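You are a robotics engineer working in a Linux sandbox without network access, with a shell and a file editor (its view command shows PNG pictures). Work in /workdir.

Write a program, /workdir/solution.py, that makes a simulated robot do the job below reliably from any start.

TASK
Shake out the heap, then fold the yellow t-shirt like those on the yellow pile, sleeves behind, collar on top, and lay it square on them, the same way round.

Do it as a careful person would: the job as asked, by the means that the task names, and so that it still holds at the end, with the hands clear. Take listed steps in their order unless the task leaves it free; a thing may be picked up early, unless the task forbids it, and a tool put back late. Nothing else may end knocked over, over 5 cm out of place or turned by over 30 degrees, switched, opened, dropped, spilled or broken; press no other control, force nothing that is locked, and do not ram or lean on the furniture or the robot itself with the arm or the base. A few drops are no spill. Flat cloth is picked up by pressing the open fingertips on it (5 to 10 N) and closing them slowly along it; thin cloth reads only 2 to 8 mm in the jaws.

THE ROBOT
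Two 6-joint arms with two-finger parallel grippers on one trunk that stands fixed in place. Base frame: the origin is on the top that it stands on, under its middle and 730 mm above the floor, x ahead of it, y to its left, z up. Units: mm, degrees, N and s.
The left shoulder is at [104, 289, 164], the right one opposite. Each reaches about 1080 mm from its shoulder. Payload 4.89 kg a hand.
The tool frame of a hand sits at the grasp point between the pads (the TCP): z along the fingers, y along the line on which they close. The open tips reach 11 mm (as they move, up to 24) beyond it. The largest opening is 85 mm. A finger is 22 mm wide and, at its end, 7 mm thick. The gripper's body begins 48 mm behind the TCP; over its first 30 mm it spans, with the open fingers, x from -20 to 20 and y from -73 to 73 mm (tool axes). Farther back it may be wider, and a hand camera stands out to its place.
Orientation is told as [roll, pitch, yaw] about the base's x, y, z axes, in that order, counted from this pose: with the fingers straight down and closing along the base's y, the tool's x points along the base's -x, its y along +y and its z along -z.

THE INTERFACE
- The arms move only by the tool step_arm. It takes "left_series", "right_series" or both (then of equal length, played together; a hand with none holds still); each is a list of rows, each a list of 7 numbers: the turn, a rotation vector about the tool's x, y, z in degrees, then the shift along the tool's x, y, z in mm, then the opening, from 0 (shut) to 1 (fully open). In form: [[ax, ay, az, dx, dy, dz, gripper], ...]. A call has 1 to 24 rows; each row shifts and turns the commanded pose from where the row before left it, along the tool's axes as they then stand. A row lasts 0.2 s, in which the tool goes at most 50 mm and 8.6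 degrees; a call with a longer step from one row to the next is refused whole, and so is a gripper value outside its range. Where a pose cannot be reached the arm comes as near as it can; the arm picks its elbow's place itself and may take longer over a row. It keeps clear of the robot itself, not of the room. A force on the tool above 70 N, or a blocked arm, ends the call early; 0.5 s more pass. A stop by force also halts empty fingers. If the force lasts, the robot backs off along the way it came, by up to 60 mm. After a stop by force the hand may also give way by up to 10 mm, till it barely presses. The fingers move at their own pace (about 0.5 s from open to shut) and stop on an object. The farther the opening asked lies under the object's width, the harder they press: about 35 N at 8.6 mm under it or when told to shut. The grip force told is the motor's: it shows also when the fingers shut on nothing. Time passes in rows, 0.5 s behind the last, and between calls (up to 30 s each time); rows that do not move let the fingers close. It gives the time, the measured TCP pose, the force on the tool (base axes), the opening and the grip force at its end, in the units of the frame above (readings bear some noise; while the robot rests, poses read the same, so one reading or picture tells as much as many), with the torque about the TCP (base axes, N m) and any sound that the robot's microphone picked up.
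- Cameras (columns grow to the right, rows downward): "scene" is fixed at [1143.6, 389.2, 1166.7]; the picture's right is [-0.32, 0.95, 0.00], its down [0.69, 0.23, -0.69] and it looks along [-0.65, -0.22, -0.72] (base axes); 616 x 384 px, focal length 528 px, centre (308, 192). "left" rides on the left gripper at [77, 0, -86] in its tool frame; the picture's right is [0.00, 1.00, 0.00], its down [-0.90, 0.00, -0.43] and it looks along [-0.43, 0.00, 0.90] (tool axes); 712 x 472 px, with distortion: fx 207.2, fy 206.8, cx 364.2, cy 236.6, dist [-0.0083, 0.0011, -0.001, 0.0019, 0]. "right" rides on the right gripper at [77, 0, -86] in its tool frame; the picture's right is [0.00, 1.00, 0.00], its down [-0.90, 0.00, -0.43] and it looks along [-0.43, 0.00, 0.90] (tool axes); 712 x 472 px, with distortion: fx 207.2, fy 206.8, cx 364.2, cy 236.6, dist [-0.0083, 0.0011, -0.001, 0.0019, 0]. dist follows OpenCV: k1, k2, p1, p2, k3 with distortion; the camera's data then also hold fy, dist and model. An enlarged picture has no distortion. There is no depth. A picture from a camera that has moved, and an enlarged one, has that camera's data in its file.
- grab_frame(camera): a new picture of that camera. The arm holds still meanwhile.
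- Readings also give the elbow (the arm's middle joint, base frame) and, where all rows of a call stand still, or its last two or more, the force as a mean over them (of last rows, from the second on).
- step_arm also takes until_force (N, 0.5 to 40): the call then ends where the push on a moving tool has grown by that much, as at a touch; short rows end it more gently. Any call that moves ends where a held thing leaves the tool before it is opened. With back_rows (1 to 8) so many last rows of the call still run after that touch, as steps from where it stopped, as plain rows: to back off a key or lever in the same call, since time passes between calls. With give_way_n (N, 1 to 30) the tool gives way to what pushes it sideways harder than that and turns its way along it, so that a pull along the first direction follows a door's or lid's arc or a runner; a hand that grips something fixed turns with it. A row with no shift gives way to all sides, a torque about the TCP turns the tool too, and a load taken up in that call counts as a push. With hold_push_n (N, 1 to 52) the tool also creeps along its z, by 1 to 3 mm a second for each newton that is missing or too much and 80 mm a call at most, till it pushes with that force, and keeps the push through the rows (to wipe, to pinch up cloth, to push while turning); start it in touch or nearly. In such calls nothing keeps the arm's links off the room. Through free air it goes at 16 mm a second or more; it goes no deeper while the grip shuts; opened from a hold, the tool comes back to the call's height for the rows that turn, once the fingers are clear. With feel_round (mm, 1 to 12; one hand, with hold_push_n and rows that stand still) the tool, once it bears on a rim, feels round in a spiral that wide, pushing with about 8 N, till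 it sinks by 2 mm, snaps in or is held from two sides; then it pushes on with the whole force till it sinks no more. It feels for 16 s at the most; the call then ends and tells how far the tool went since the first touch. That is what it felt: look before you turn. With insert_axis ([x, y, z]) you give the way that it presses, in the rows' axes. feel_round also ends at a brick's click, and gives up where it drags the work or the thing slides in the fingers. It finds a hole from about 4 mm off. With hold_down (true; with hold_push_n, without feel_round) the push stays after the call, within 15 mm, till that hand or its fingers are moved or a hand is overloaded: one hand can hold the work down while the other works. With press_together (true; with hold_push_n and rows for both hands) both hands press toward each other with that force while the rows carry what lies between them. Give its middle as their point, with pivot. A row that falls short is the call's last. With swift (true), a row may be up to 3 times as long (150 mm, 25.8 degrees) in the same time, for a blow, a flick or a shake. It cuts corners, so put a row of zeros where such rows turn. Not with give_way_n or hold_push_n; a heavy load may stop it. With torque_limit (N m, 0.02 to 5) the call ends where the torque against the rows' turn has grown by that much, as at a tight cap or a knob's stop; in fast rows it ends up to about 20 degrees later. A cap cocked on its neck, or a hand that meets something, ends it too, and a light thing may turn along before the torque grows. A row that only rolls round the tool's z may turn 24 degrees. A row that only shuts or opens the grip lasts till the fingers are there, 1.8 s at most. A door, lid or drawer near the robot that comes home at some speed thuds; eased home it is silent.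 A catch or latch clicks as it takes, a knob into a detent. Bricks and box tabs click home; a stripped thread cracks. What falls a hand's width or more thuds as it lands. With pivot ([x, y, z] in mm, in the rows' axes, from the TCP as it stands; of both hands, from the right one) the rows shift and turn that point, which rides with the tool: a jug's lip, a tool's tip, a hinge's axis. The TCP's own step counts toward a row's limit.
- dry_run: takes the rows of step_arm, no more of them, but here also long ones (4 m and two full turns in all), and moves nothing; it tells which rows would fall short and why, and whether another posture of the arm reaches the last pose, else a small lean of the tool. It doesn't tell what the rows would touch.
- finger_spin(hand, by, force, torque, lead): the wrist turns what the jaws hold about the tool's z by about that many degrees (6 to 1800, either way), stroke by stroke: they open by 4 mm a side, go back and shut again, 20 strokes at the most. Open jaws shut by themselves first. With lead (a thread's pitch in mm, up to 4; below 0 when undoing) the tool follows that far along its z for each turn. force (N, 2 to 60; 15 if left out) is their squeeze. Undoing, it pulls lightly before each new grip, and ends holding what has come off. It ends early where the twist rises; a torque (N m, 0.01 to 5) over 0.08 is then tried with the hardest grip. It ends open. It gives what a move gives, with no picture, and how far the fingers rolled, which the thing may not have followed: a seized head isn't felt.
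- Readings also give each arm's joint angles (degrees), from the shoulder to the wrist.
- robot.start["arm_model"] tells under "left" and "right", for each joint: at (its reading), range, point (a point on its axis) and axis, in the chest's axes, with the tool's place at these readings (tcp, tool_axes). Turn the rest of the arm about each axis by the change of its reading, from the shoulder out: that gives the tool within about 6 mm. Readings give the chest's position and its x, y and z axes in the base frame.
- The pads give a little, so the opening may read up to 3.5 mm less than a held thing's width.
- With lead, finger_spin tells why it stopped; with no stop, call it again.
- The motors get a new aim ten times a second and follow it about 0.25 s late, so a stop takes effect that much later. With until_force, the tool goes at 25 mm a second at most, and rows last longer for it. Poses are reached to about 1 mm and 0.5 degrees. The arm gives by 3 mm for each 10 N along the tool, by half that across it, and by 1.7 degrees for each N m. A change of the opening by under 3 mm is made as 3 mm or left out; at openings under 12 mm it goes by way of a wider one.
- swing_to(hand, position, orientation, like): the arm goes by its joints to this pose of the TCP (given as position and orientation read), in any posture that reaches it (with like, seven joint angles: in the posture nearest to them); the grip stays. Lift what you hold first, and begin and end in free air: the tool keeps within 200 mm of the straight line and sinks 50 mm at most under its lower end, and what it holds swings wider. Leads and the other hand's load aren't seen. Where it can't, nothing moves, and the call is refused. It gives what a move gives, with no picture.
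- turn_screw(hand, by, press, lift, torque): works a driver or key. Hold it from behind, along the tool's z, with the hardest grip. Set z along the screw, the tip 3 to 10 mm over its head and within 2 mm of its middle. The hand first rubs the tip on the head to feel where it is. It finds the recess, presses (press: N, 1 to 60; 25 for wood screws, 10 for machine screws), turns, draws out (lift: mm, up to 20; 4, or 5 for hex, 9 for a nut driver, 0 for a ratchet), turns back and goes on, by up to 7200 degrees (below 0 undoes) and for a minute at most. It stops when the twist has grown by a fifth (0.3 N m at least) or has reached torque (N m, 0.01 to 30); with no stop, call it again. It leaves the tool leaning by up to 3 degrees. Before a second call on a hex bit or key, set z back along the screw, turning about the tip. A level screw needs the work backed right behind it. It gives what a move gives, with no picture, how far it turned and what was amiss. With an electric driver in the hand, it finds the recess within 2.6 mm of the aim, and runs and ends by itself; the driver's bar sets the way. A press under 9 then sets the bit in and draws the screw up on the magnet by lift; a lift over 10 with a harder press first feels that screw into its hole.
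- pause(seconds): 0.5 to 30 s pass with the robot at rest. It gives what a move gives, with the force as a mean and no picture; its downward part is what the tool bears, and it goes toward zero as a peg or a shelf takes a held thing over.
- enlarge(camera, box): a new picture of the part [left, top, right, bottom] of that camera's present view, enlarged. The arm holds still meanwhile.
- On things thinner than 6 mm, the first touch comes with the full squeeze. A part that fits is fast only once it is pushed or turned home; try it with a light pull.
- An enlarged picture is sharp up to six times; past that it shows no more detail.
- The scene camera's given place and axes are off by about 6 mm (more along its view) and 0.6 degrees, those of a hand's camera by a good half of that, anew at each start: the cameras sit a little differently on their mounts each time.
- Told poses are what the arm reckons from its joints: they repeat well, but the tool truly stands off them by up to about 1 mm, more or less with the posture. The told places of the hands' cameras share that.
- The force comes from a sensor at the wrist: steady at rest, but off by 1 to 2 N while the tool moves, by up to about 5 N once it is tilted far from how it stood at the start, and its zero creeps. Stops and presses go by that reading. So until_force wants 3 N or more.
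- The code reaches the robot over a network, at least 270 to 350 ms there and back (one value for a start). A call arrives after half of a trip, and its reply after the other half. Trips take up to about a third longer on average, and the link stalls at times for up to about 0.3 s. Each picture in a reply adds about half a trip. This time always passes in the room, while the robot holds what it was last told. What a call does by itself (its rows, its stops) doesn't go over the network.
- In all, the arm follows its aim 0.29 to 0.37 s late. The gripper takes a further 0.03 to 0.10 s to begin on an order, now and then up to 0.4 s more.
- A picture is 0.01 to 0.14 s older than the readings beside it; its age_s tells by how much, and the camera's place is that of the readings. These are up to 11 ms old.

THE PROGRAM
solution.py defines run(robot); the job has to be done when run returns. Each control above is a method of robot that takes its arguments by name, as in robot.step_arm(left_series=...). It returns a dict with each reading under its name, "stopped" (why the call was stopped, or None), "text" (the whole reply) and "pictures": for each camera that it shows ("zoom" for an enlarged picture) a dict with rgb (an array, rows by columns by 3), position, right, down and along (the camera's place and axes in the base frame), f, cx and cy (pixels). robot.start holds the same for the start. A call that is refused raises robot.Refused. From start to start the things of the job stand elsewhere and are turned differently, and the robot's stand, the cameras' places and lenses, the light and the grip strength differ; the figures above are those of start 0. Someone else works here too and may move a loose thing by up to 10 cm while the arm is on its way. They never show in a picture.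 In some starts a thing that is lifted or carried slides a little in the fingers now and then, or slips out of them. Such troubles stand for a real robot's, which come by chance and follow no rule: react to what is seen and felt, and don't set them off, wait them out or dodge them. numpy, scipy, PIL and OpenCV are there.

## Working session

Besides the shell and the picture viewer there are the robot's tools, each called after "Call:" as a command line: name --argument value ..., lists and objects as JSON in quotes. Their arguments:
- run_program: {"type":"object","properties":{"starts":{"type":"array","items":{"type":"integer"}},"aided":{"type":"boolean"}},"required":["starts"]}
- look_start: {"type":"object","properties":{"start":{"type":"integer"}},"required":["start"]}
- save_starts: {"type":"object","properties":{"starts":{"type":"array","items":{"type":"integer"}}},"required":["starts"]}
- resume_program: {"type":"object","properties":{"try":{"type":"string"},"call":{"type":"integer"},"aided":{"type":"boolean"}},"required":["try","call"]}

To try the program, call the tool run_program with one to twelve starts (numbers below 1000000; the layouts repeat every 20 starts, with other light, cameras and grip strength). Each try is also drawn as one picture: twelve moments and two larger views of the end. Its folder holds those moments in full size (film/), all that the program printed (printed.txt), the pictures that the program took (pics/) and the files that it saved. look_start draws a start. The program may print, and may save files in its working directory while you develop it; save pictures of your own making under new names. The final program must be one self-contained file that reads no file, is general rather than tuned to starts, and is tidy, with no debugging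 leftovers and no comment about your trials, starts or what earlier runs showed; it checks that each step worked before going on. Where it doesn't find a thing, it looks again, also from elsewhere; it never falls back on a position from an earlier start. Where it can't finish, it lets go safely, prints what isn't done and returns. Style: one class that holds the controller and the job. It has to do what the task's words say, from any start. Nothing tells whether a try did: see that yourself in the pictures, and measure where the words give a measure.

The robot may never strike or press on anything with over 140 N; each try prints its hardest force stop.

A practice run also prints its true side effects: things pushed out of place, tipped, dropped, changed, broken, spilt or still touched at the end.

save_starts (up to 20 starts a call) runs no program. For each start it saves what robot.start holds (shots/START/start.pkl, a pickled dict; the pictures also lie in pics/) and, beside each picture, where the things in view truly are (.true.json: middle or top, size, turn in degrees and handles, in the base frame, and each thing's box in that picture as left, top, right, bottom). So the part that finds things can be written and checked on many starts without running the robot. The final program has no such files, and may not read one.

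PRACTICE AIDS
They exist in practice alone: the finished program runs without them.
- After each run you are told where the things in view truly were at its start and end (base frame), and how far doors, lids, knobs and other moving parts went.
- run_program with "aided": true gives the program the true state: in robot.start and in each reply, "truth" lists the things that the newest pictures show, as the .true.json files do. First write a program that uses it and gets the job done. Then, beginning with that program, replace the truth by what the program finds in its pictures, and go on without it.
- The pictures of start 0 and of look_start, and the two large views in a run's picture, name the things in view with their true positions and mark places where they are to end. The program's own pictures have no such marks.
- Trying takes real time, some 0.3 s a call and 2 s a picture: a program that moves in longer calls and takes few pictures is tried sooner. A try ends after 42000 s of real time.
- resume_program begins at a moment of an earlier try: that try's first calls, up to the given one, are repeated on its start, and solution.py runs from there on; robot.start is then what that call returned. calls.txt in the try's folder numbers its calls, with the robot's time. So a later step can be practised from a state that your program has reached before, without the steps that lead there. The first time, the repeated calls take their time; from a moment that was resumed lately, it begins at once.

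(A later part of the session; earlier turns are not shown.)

View /workdir/pics/a.png

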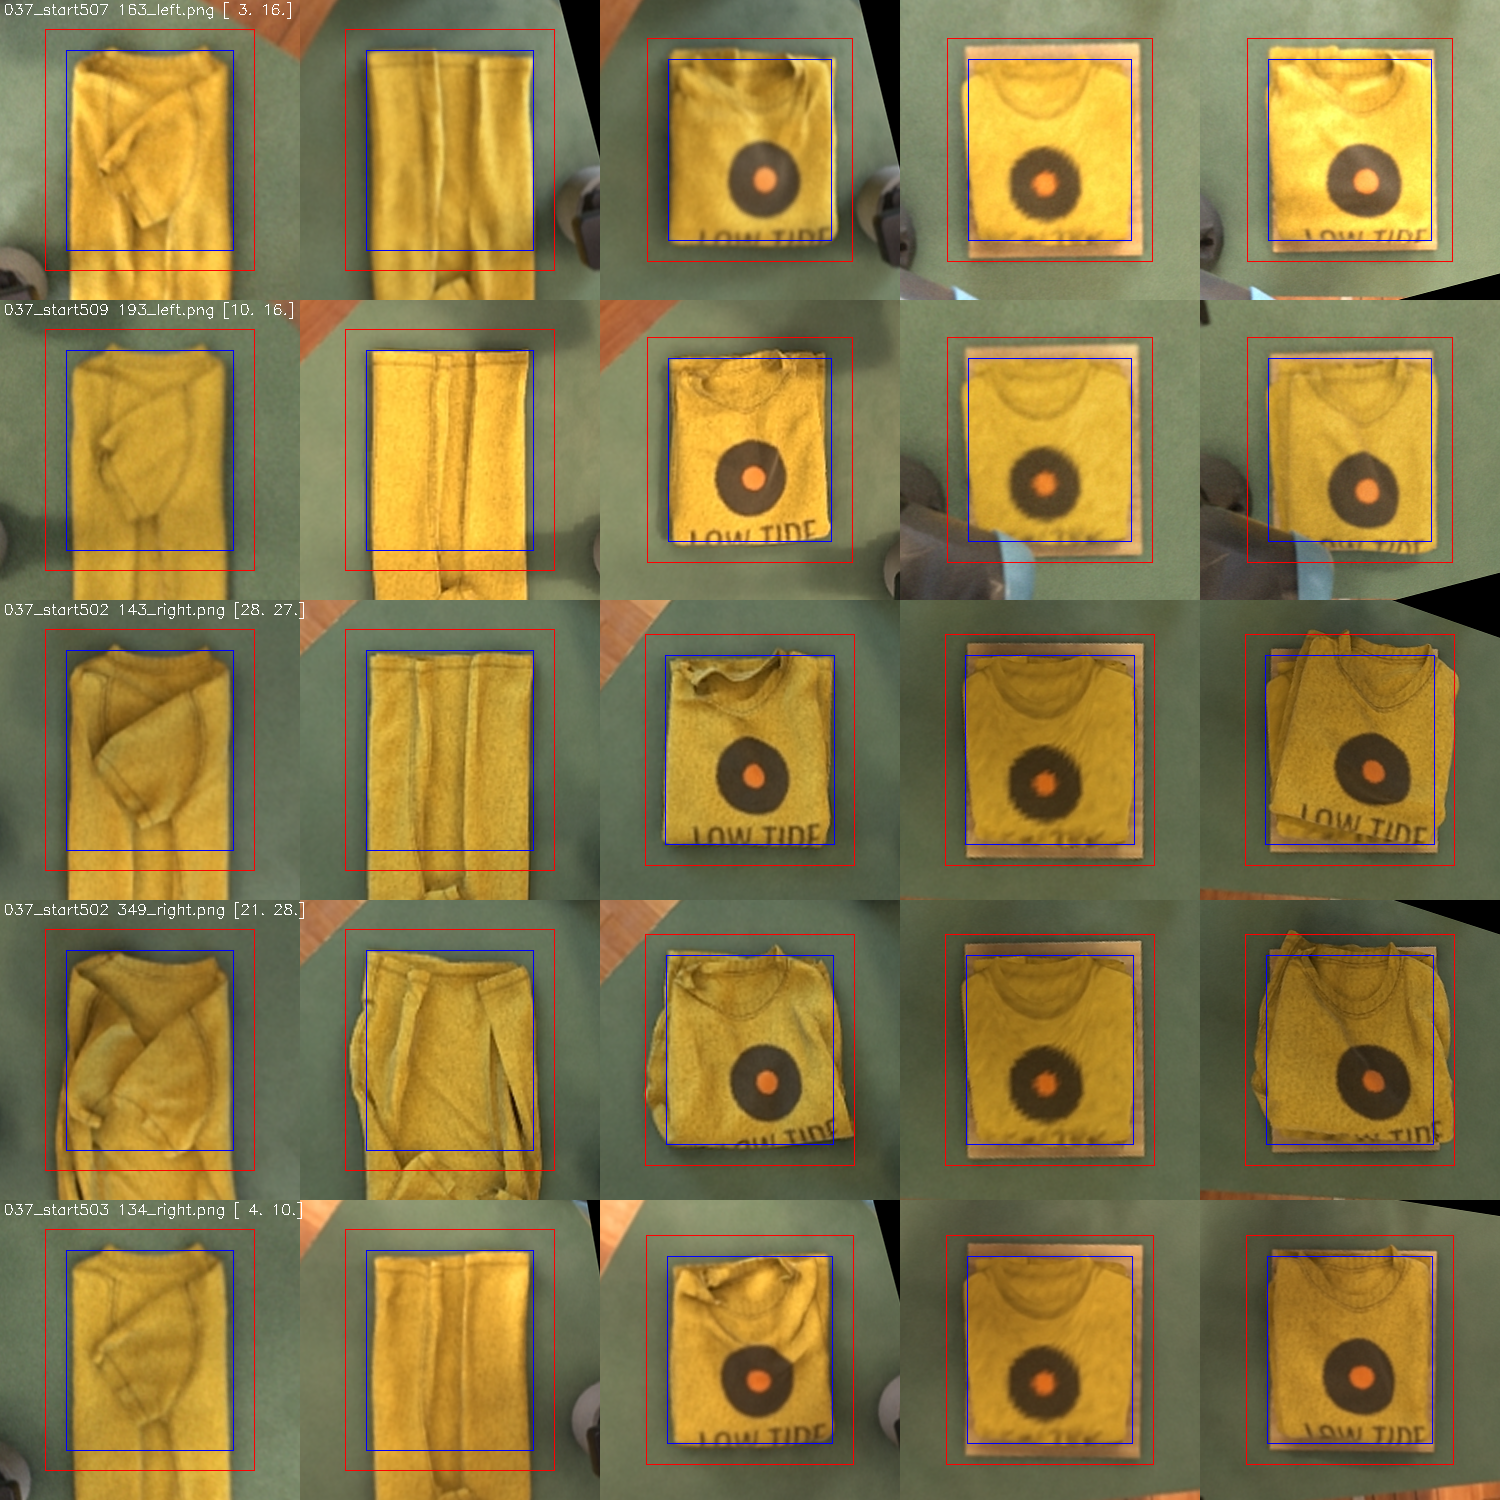

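View /workdir/pics/b.png

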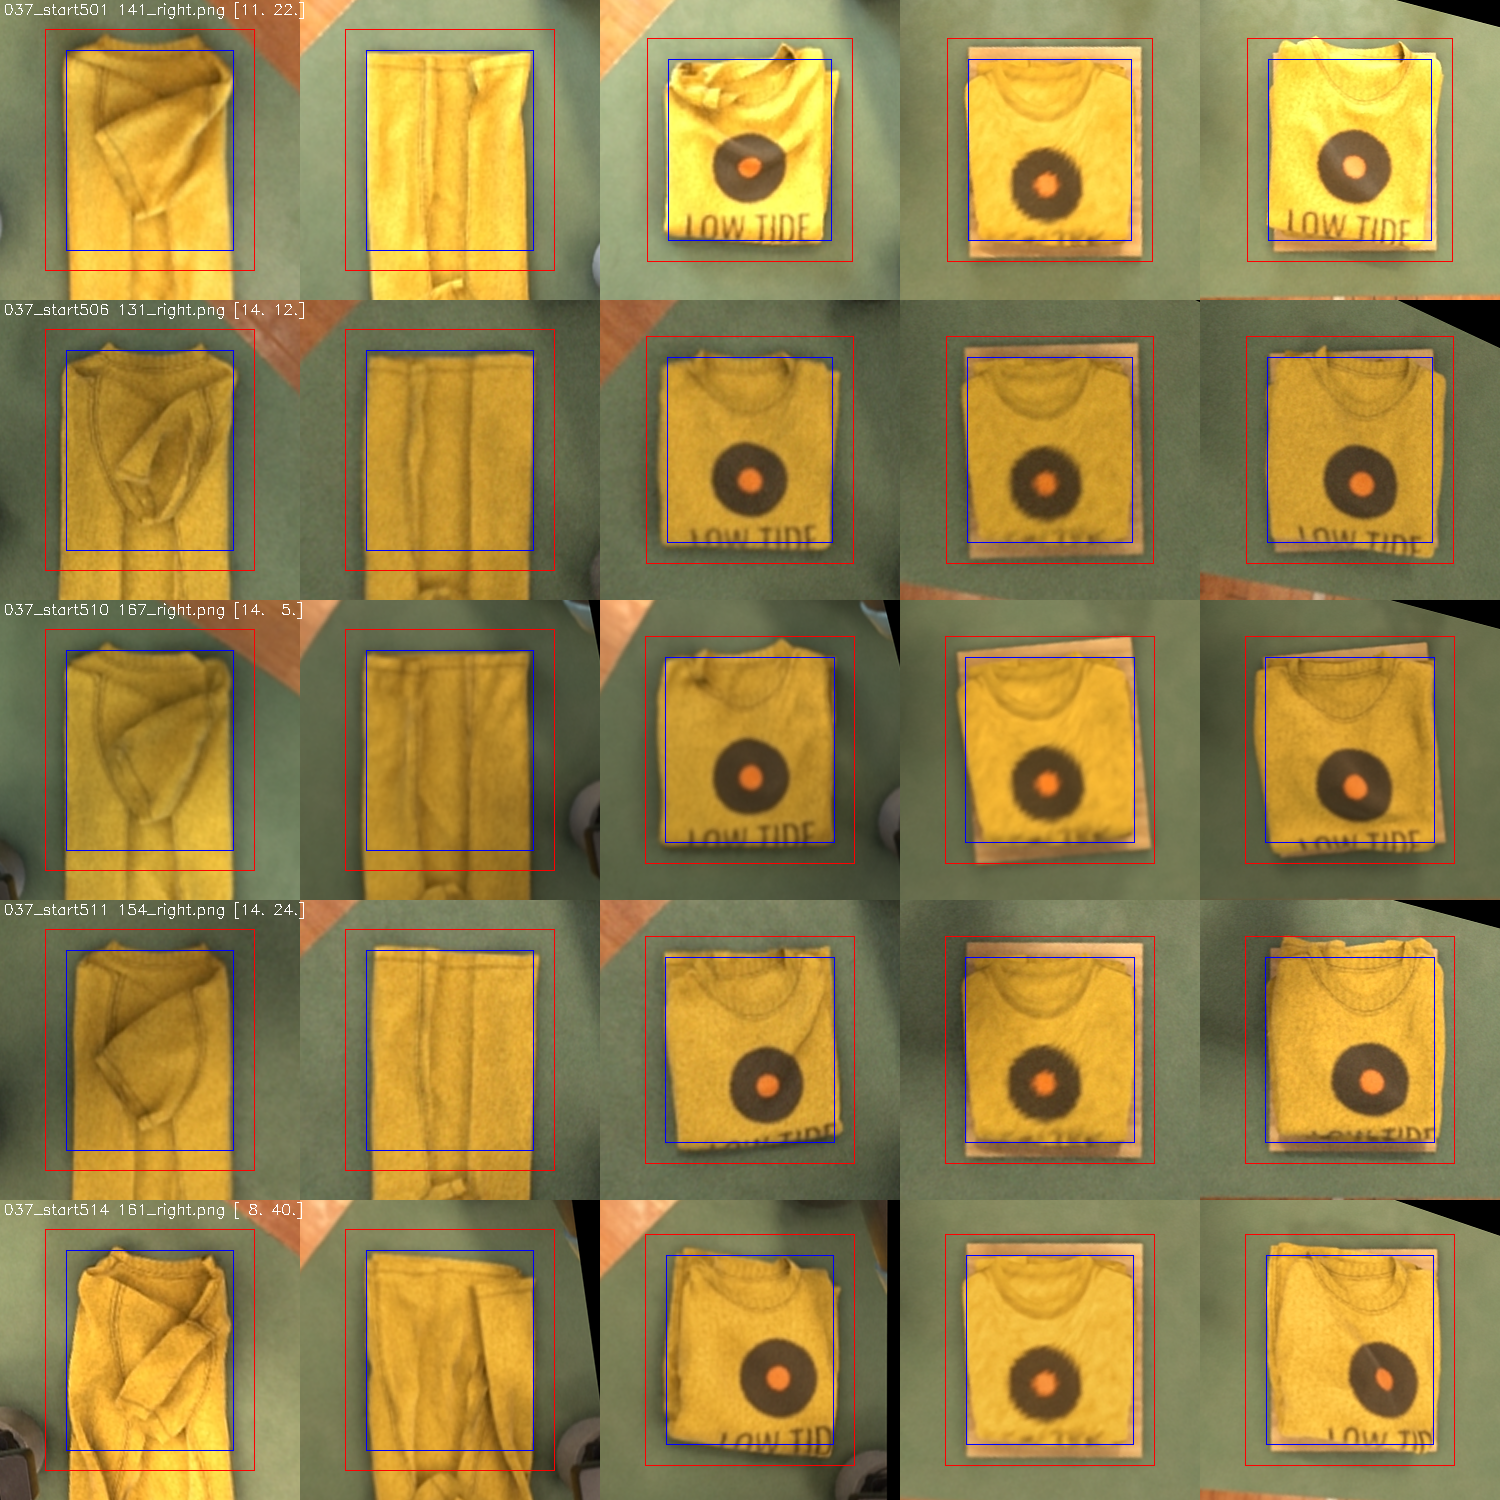

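View /workdir/pics/c.png

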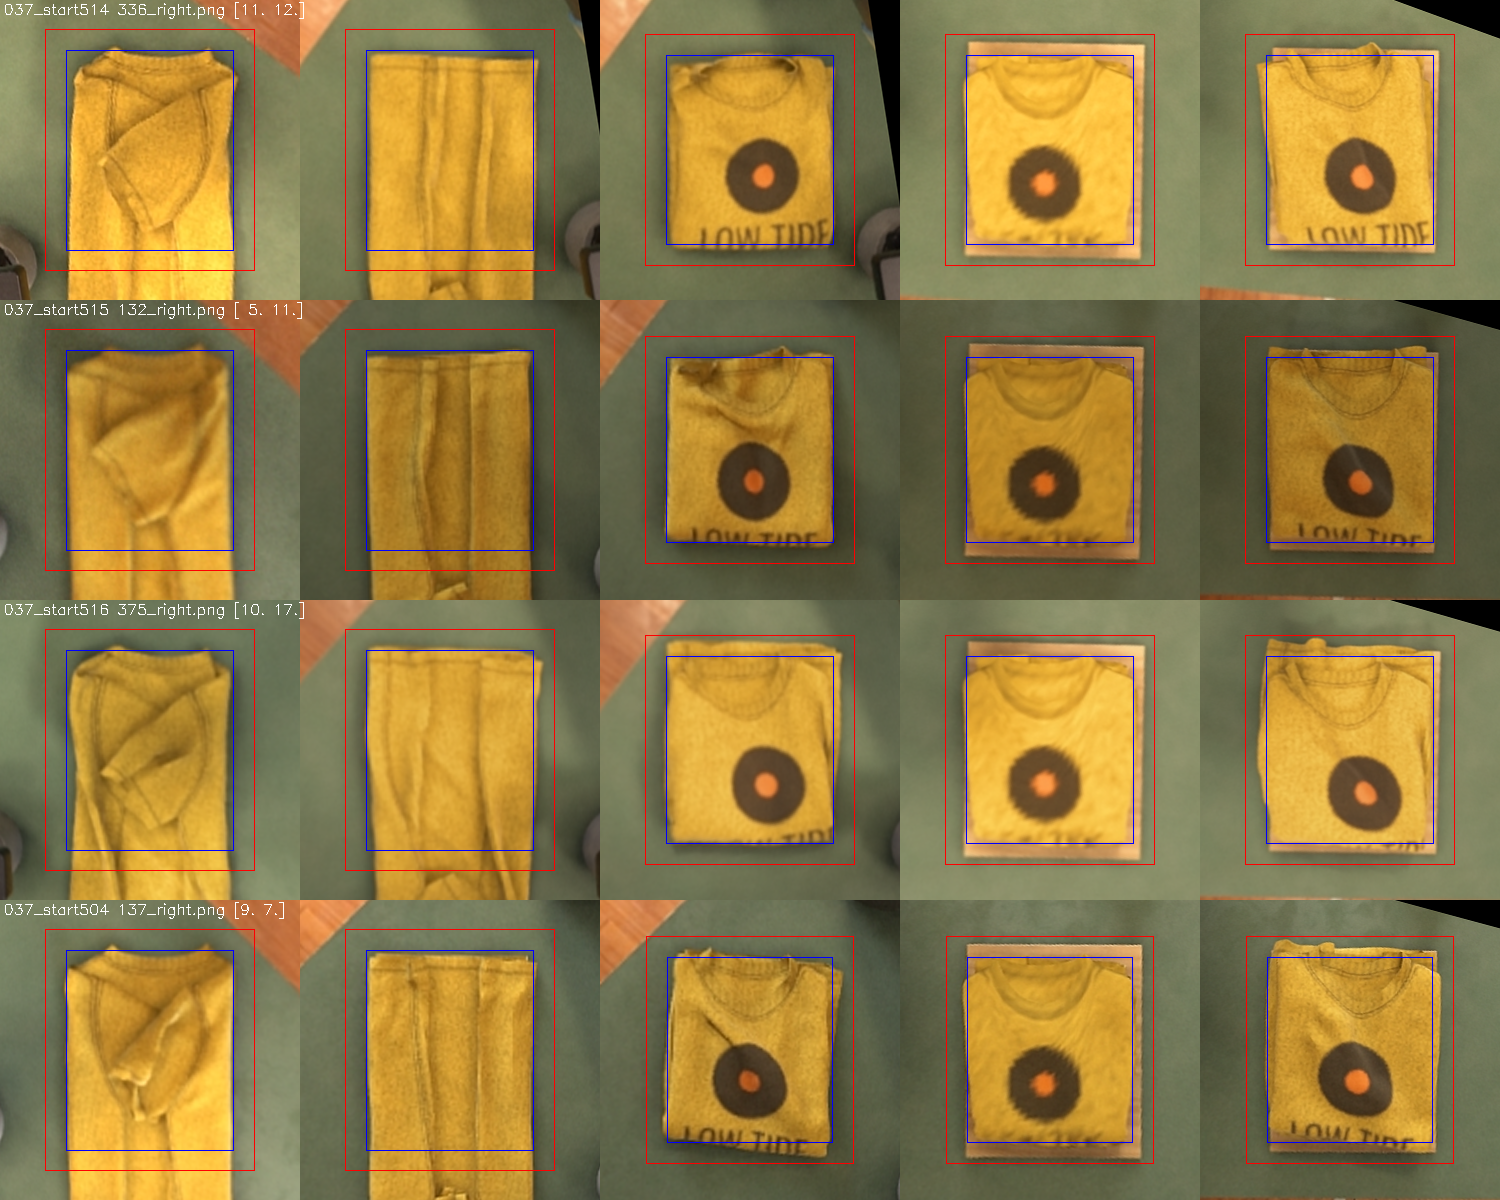

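```bash
cd /workdir; cmp solution.py runs/037_start504/solution.py && echo "file is the one last tried"; grep -nE "open\(|pickle|truth|imwrite|\.save\(|^import|^from|^class |print\(" solution.py | grep -v "lay_open\|shows_print"; grep -nE "^\s*#" solution.py; tail -4 solution.py
```

```text
file is the one last tried
6:import itertools
8:import cv2
9:import numpy as np
10:from scipy.spatial.transform import Rotation as Rot
41:class Setback(Exception):
170:class ShirtFolder:
1153:                return print("Done: the shirt lies folded on the pile.")
1155:                print(f"Setback: {setback}.")
1160:        print("Not done: the shirt does not lie neatly folded and square on the pile.")
1169:            print(f"The hands could not be lifted clear: {refusal}")
23:# The shirt lying flat: across from its middle line, and along from its middle towards the collar.
35:# Plan views of the table share one grid.
182:    # ---- the arms' geometry
316:    # ---- motion
479:    # ---- pictures
592:    # ---- the table and the pile
685:    # ---- opening the shirt out
869:    # ---- folding
1014:    # ---- onto the pile
1090:    # ---- the job


def run(robot):
    ShirtFolder(robot).run()
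```

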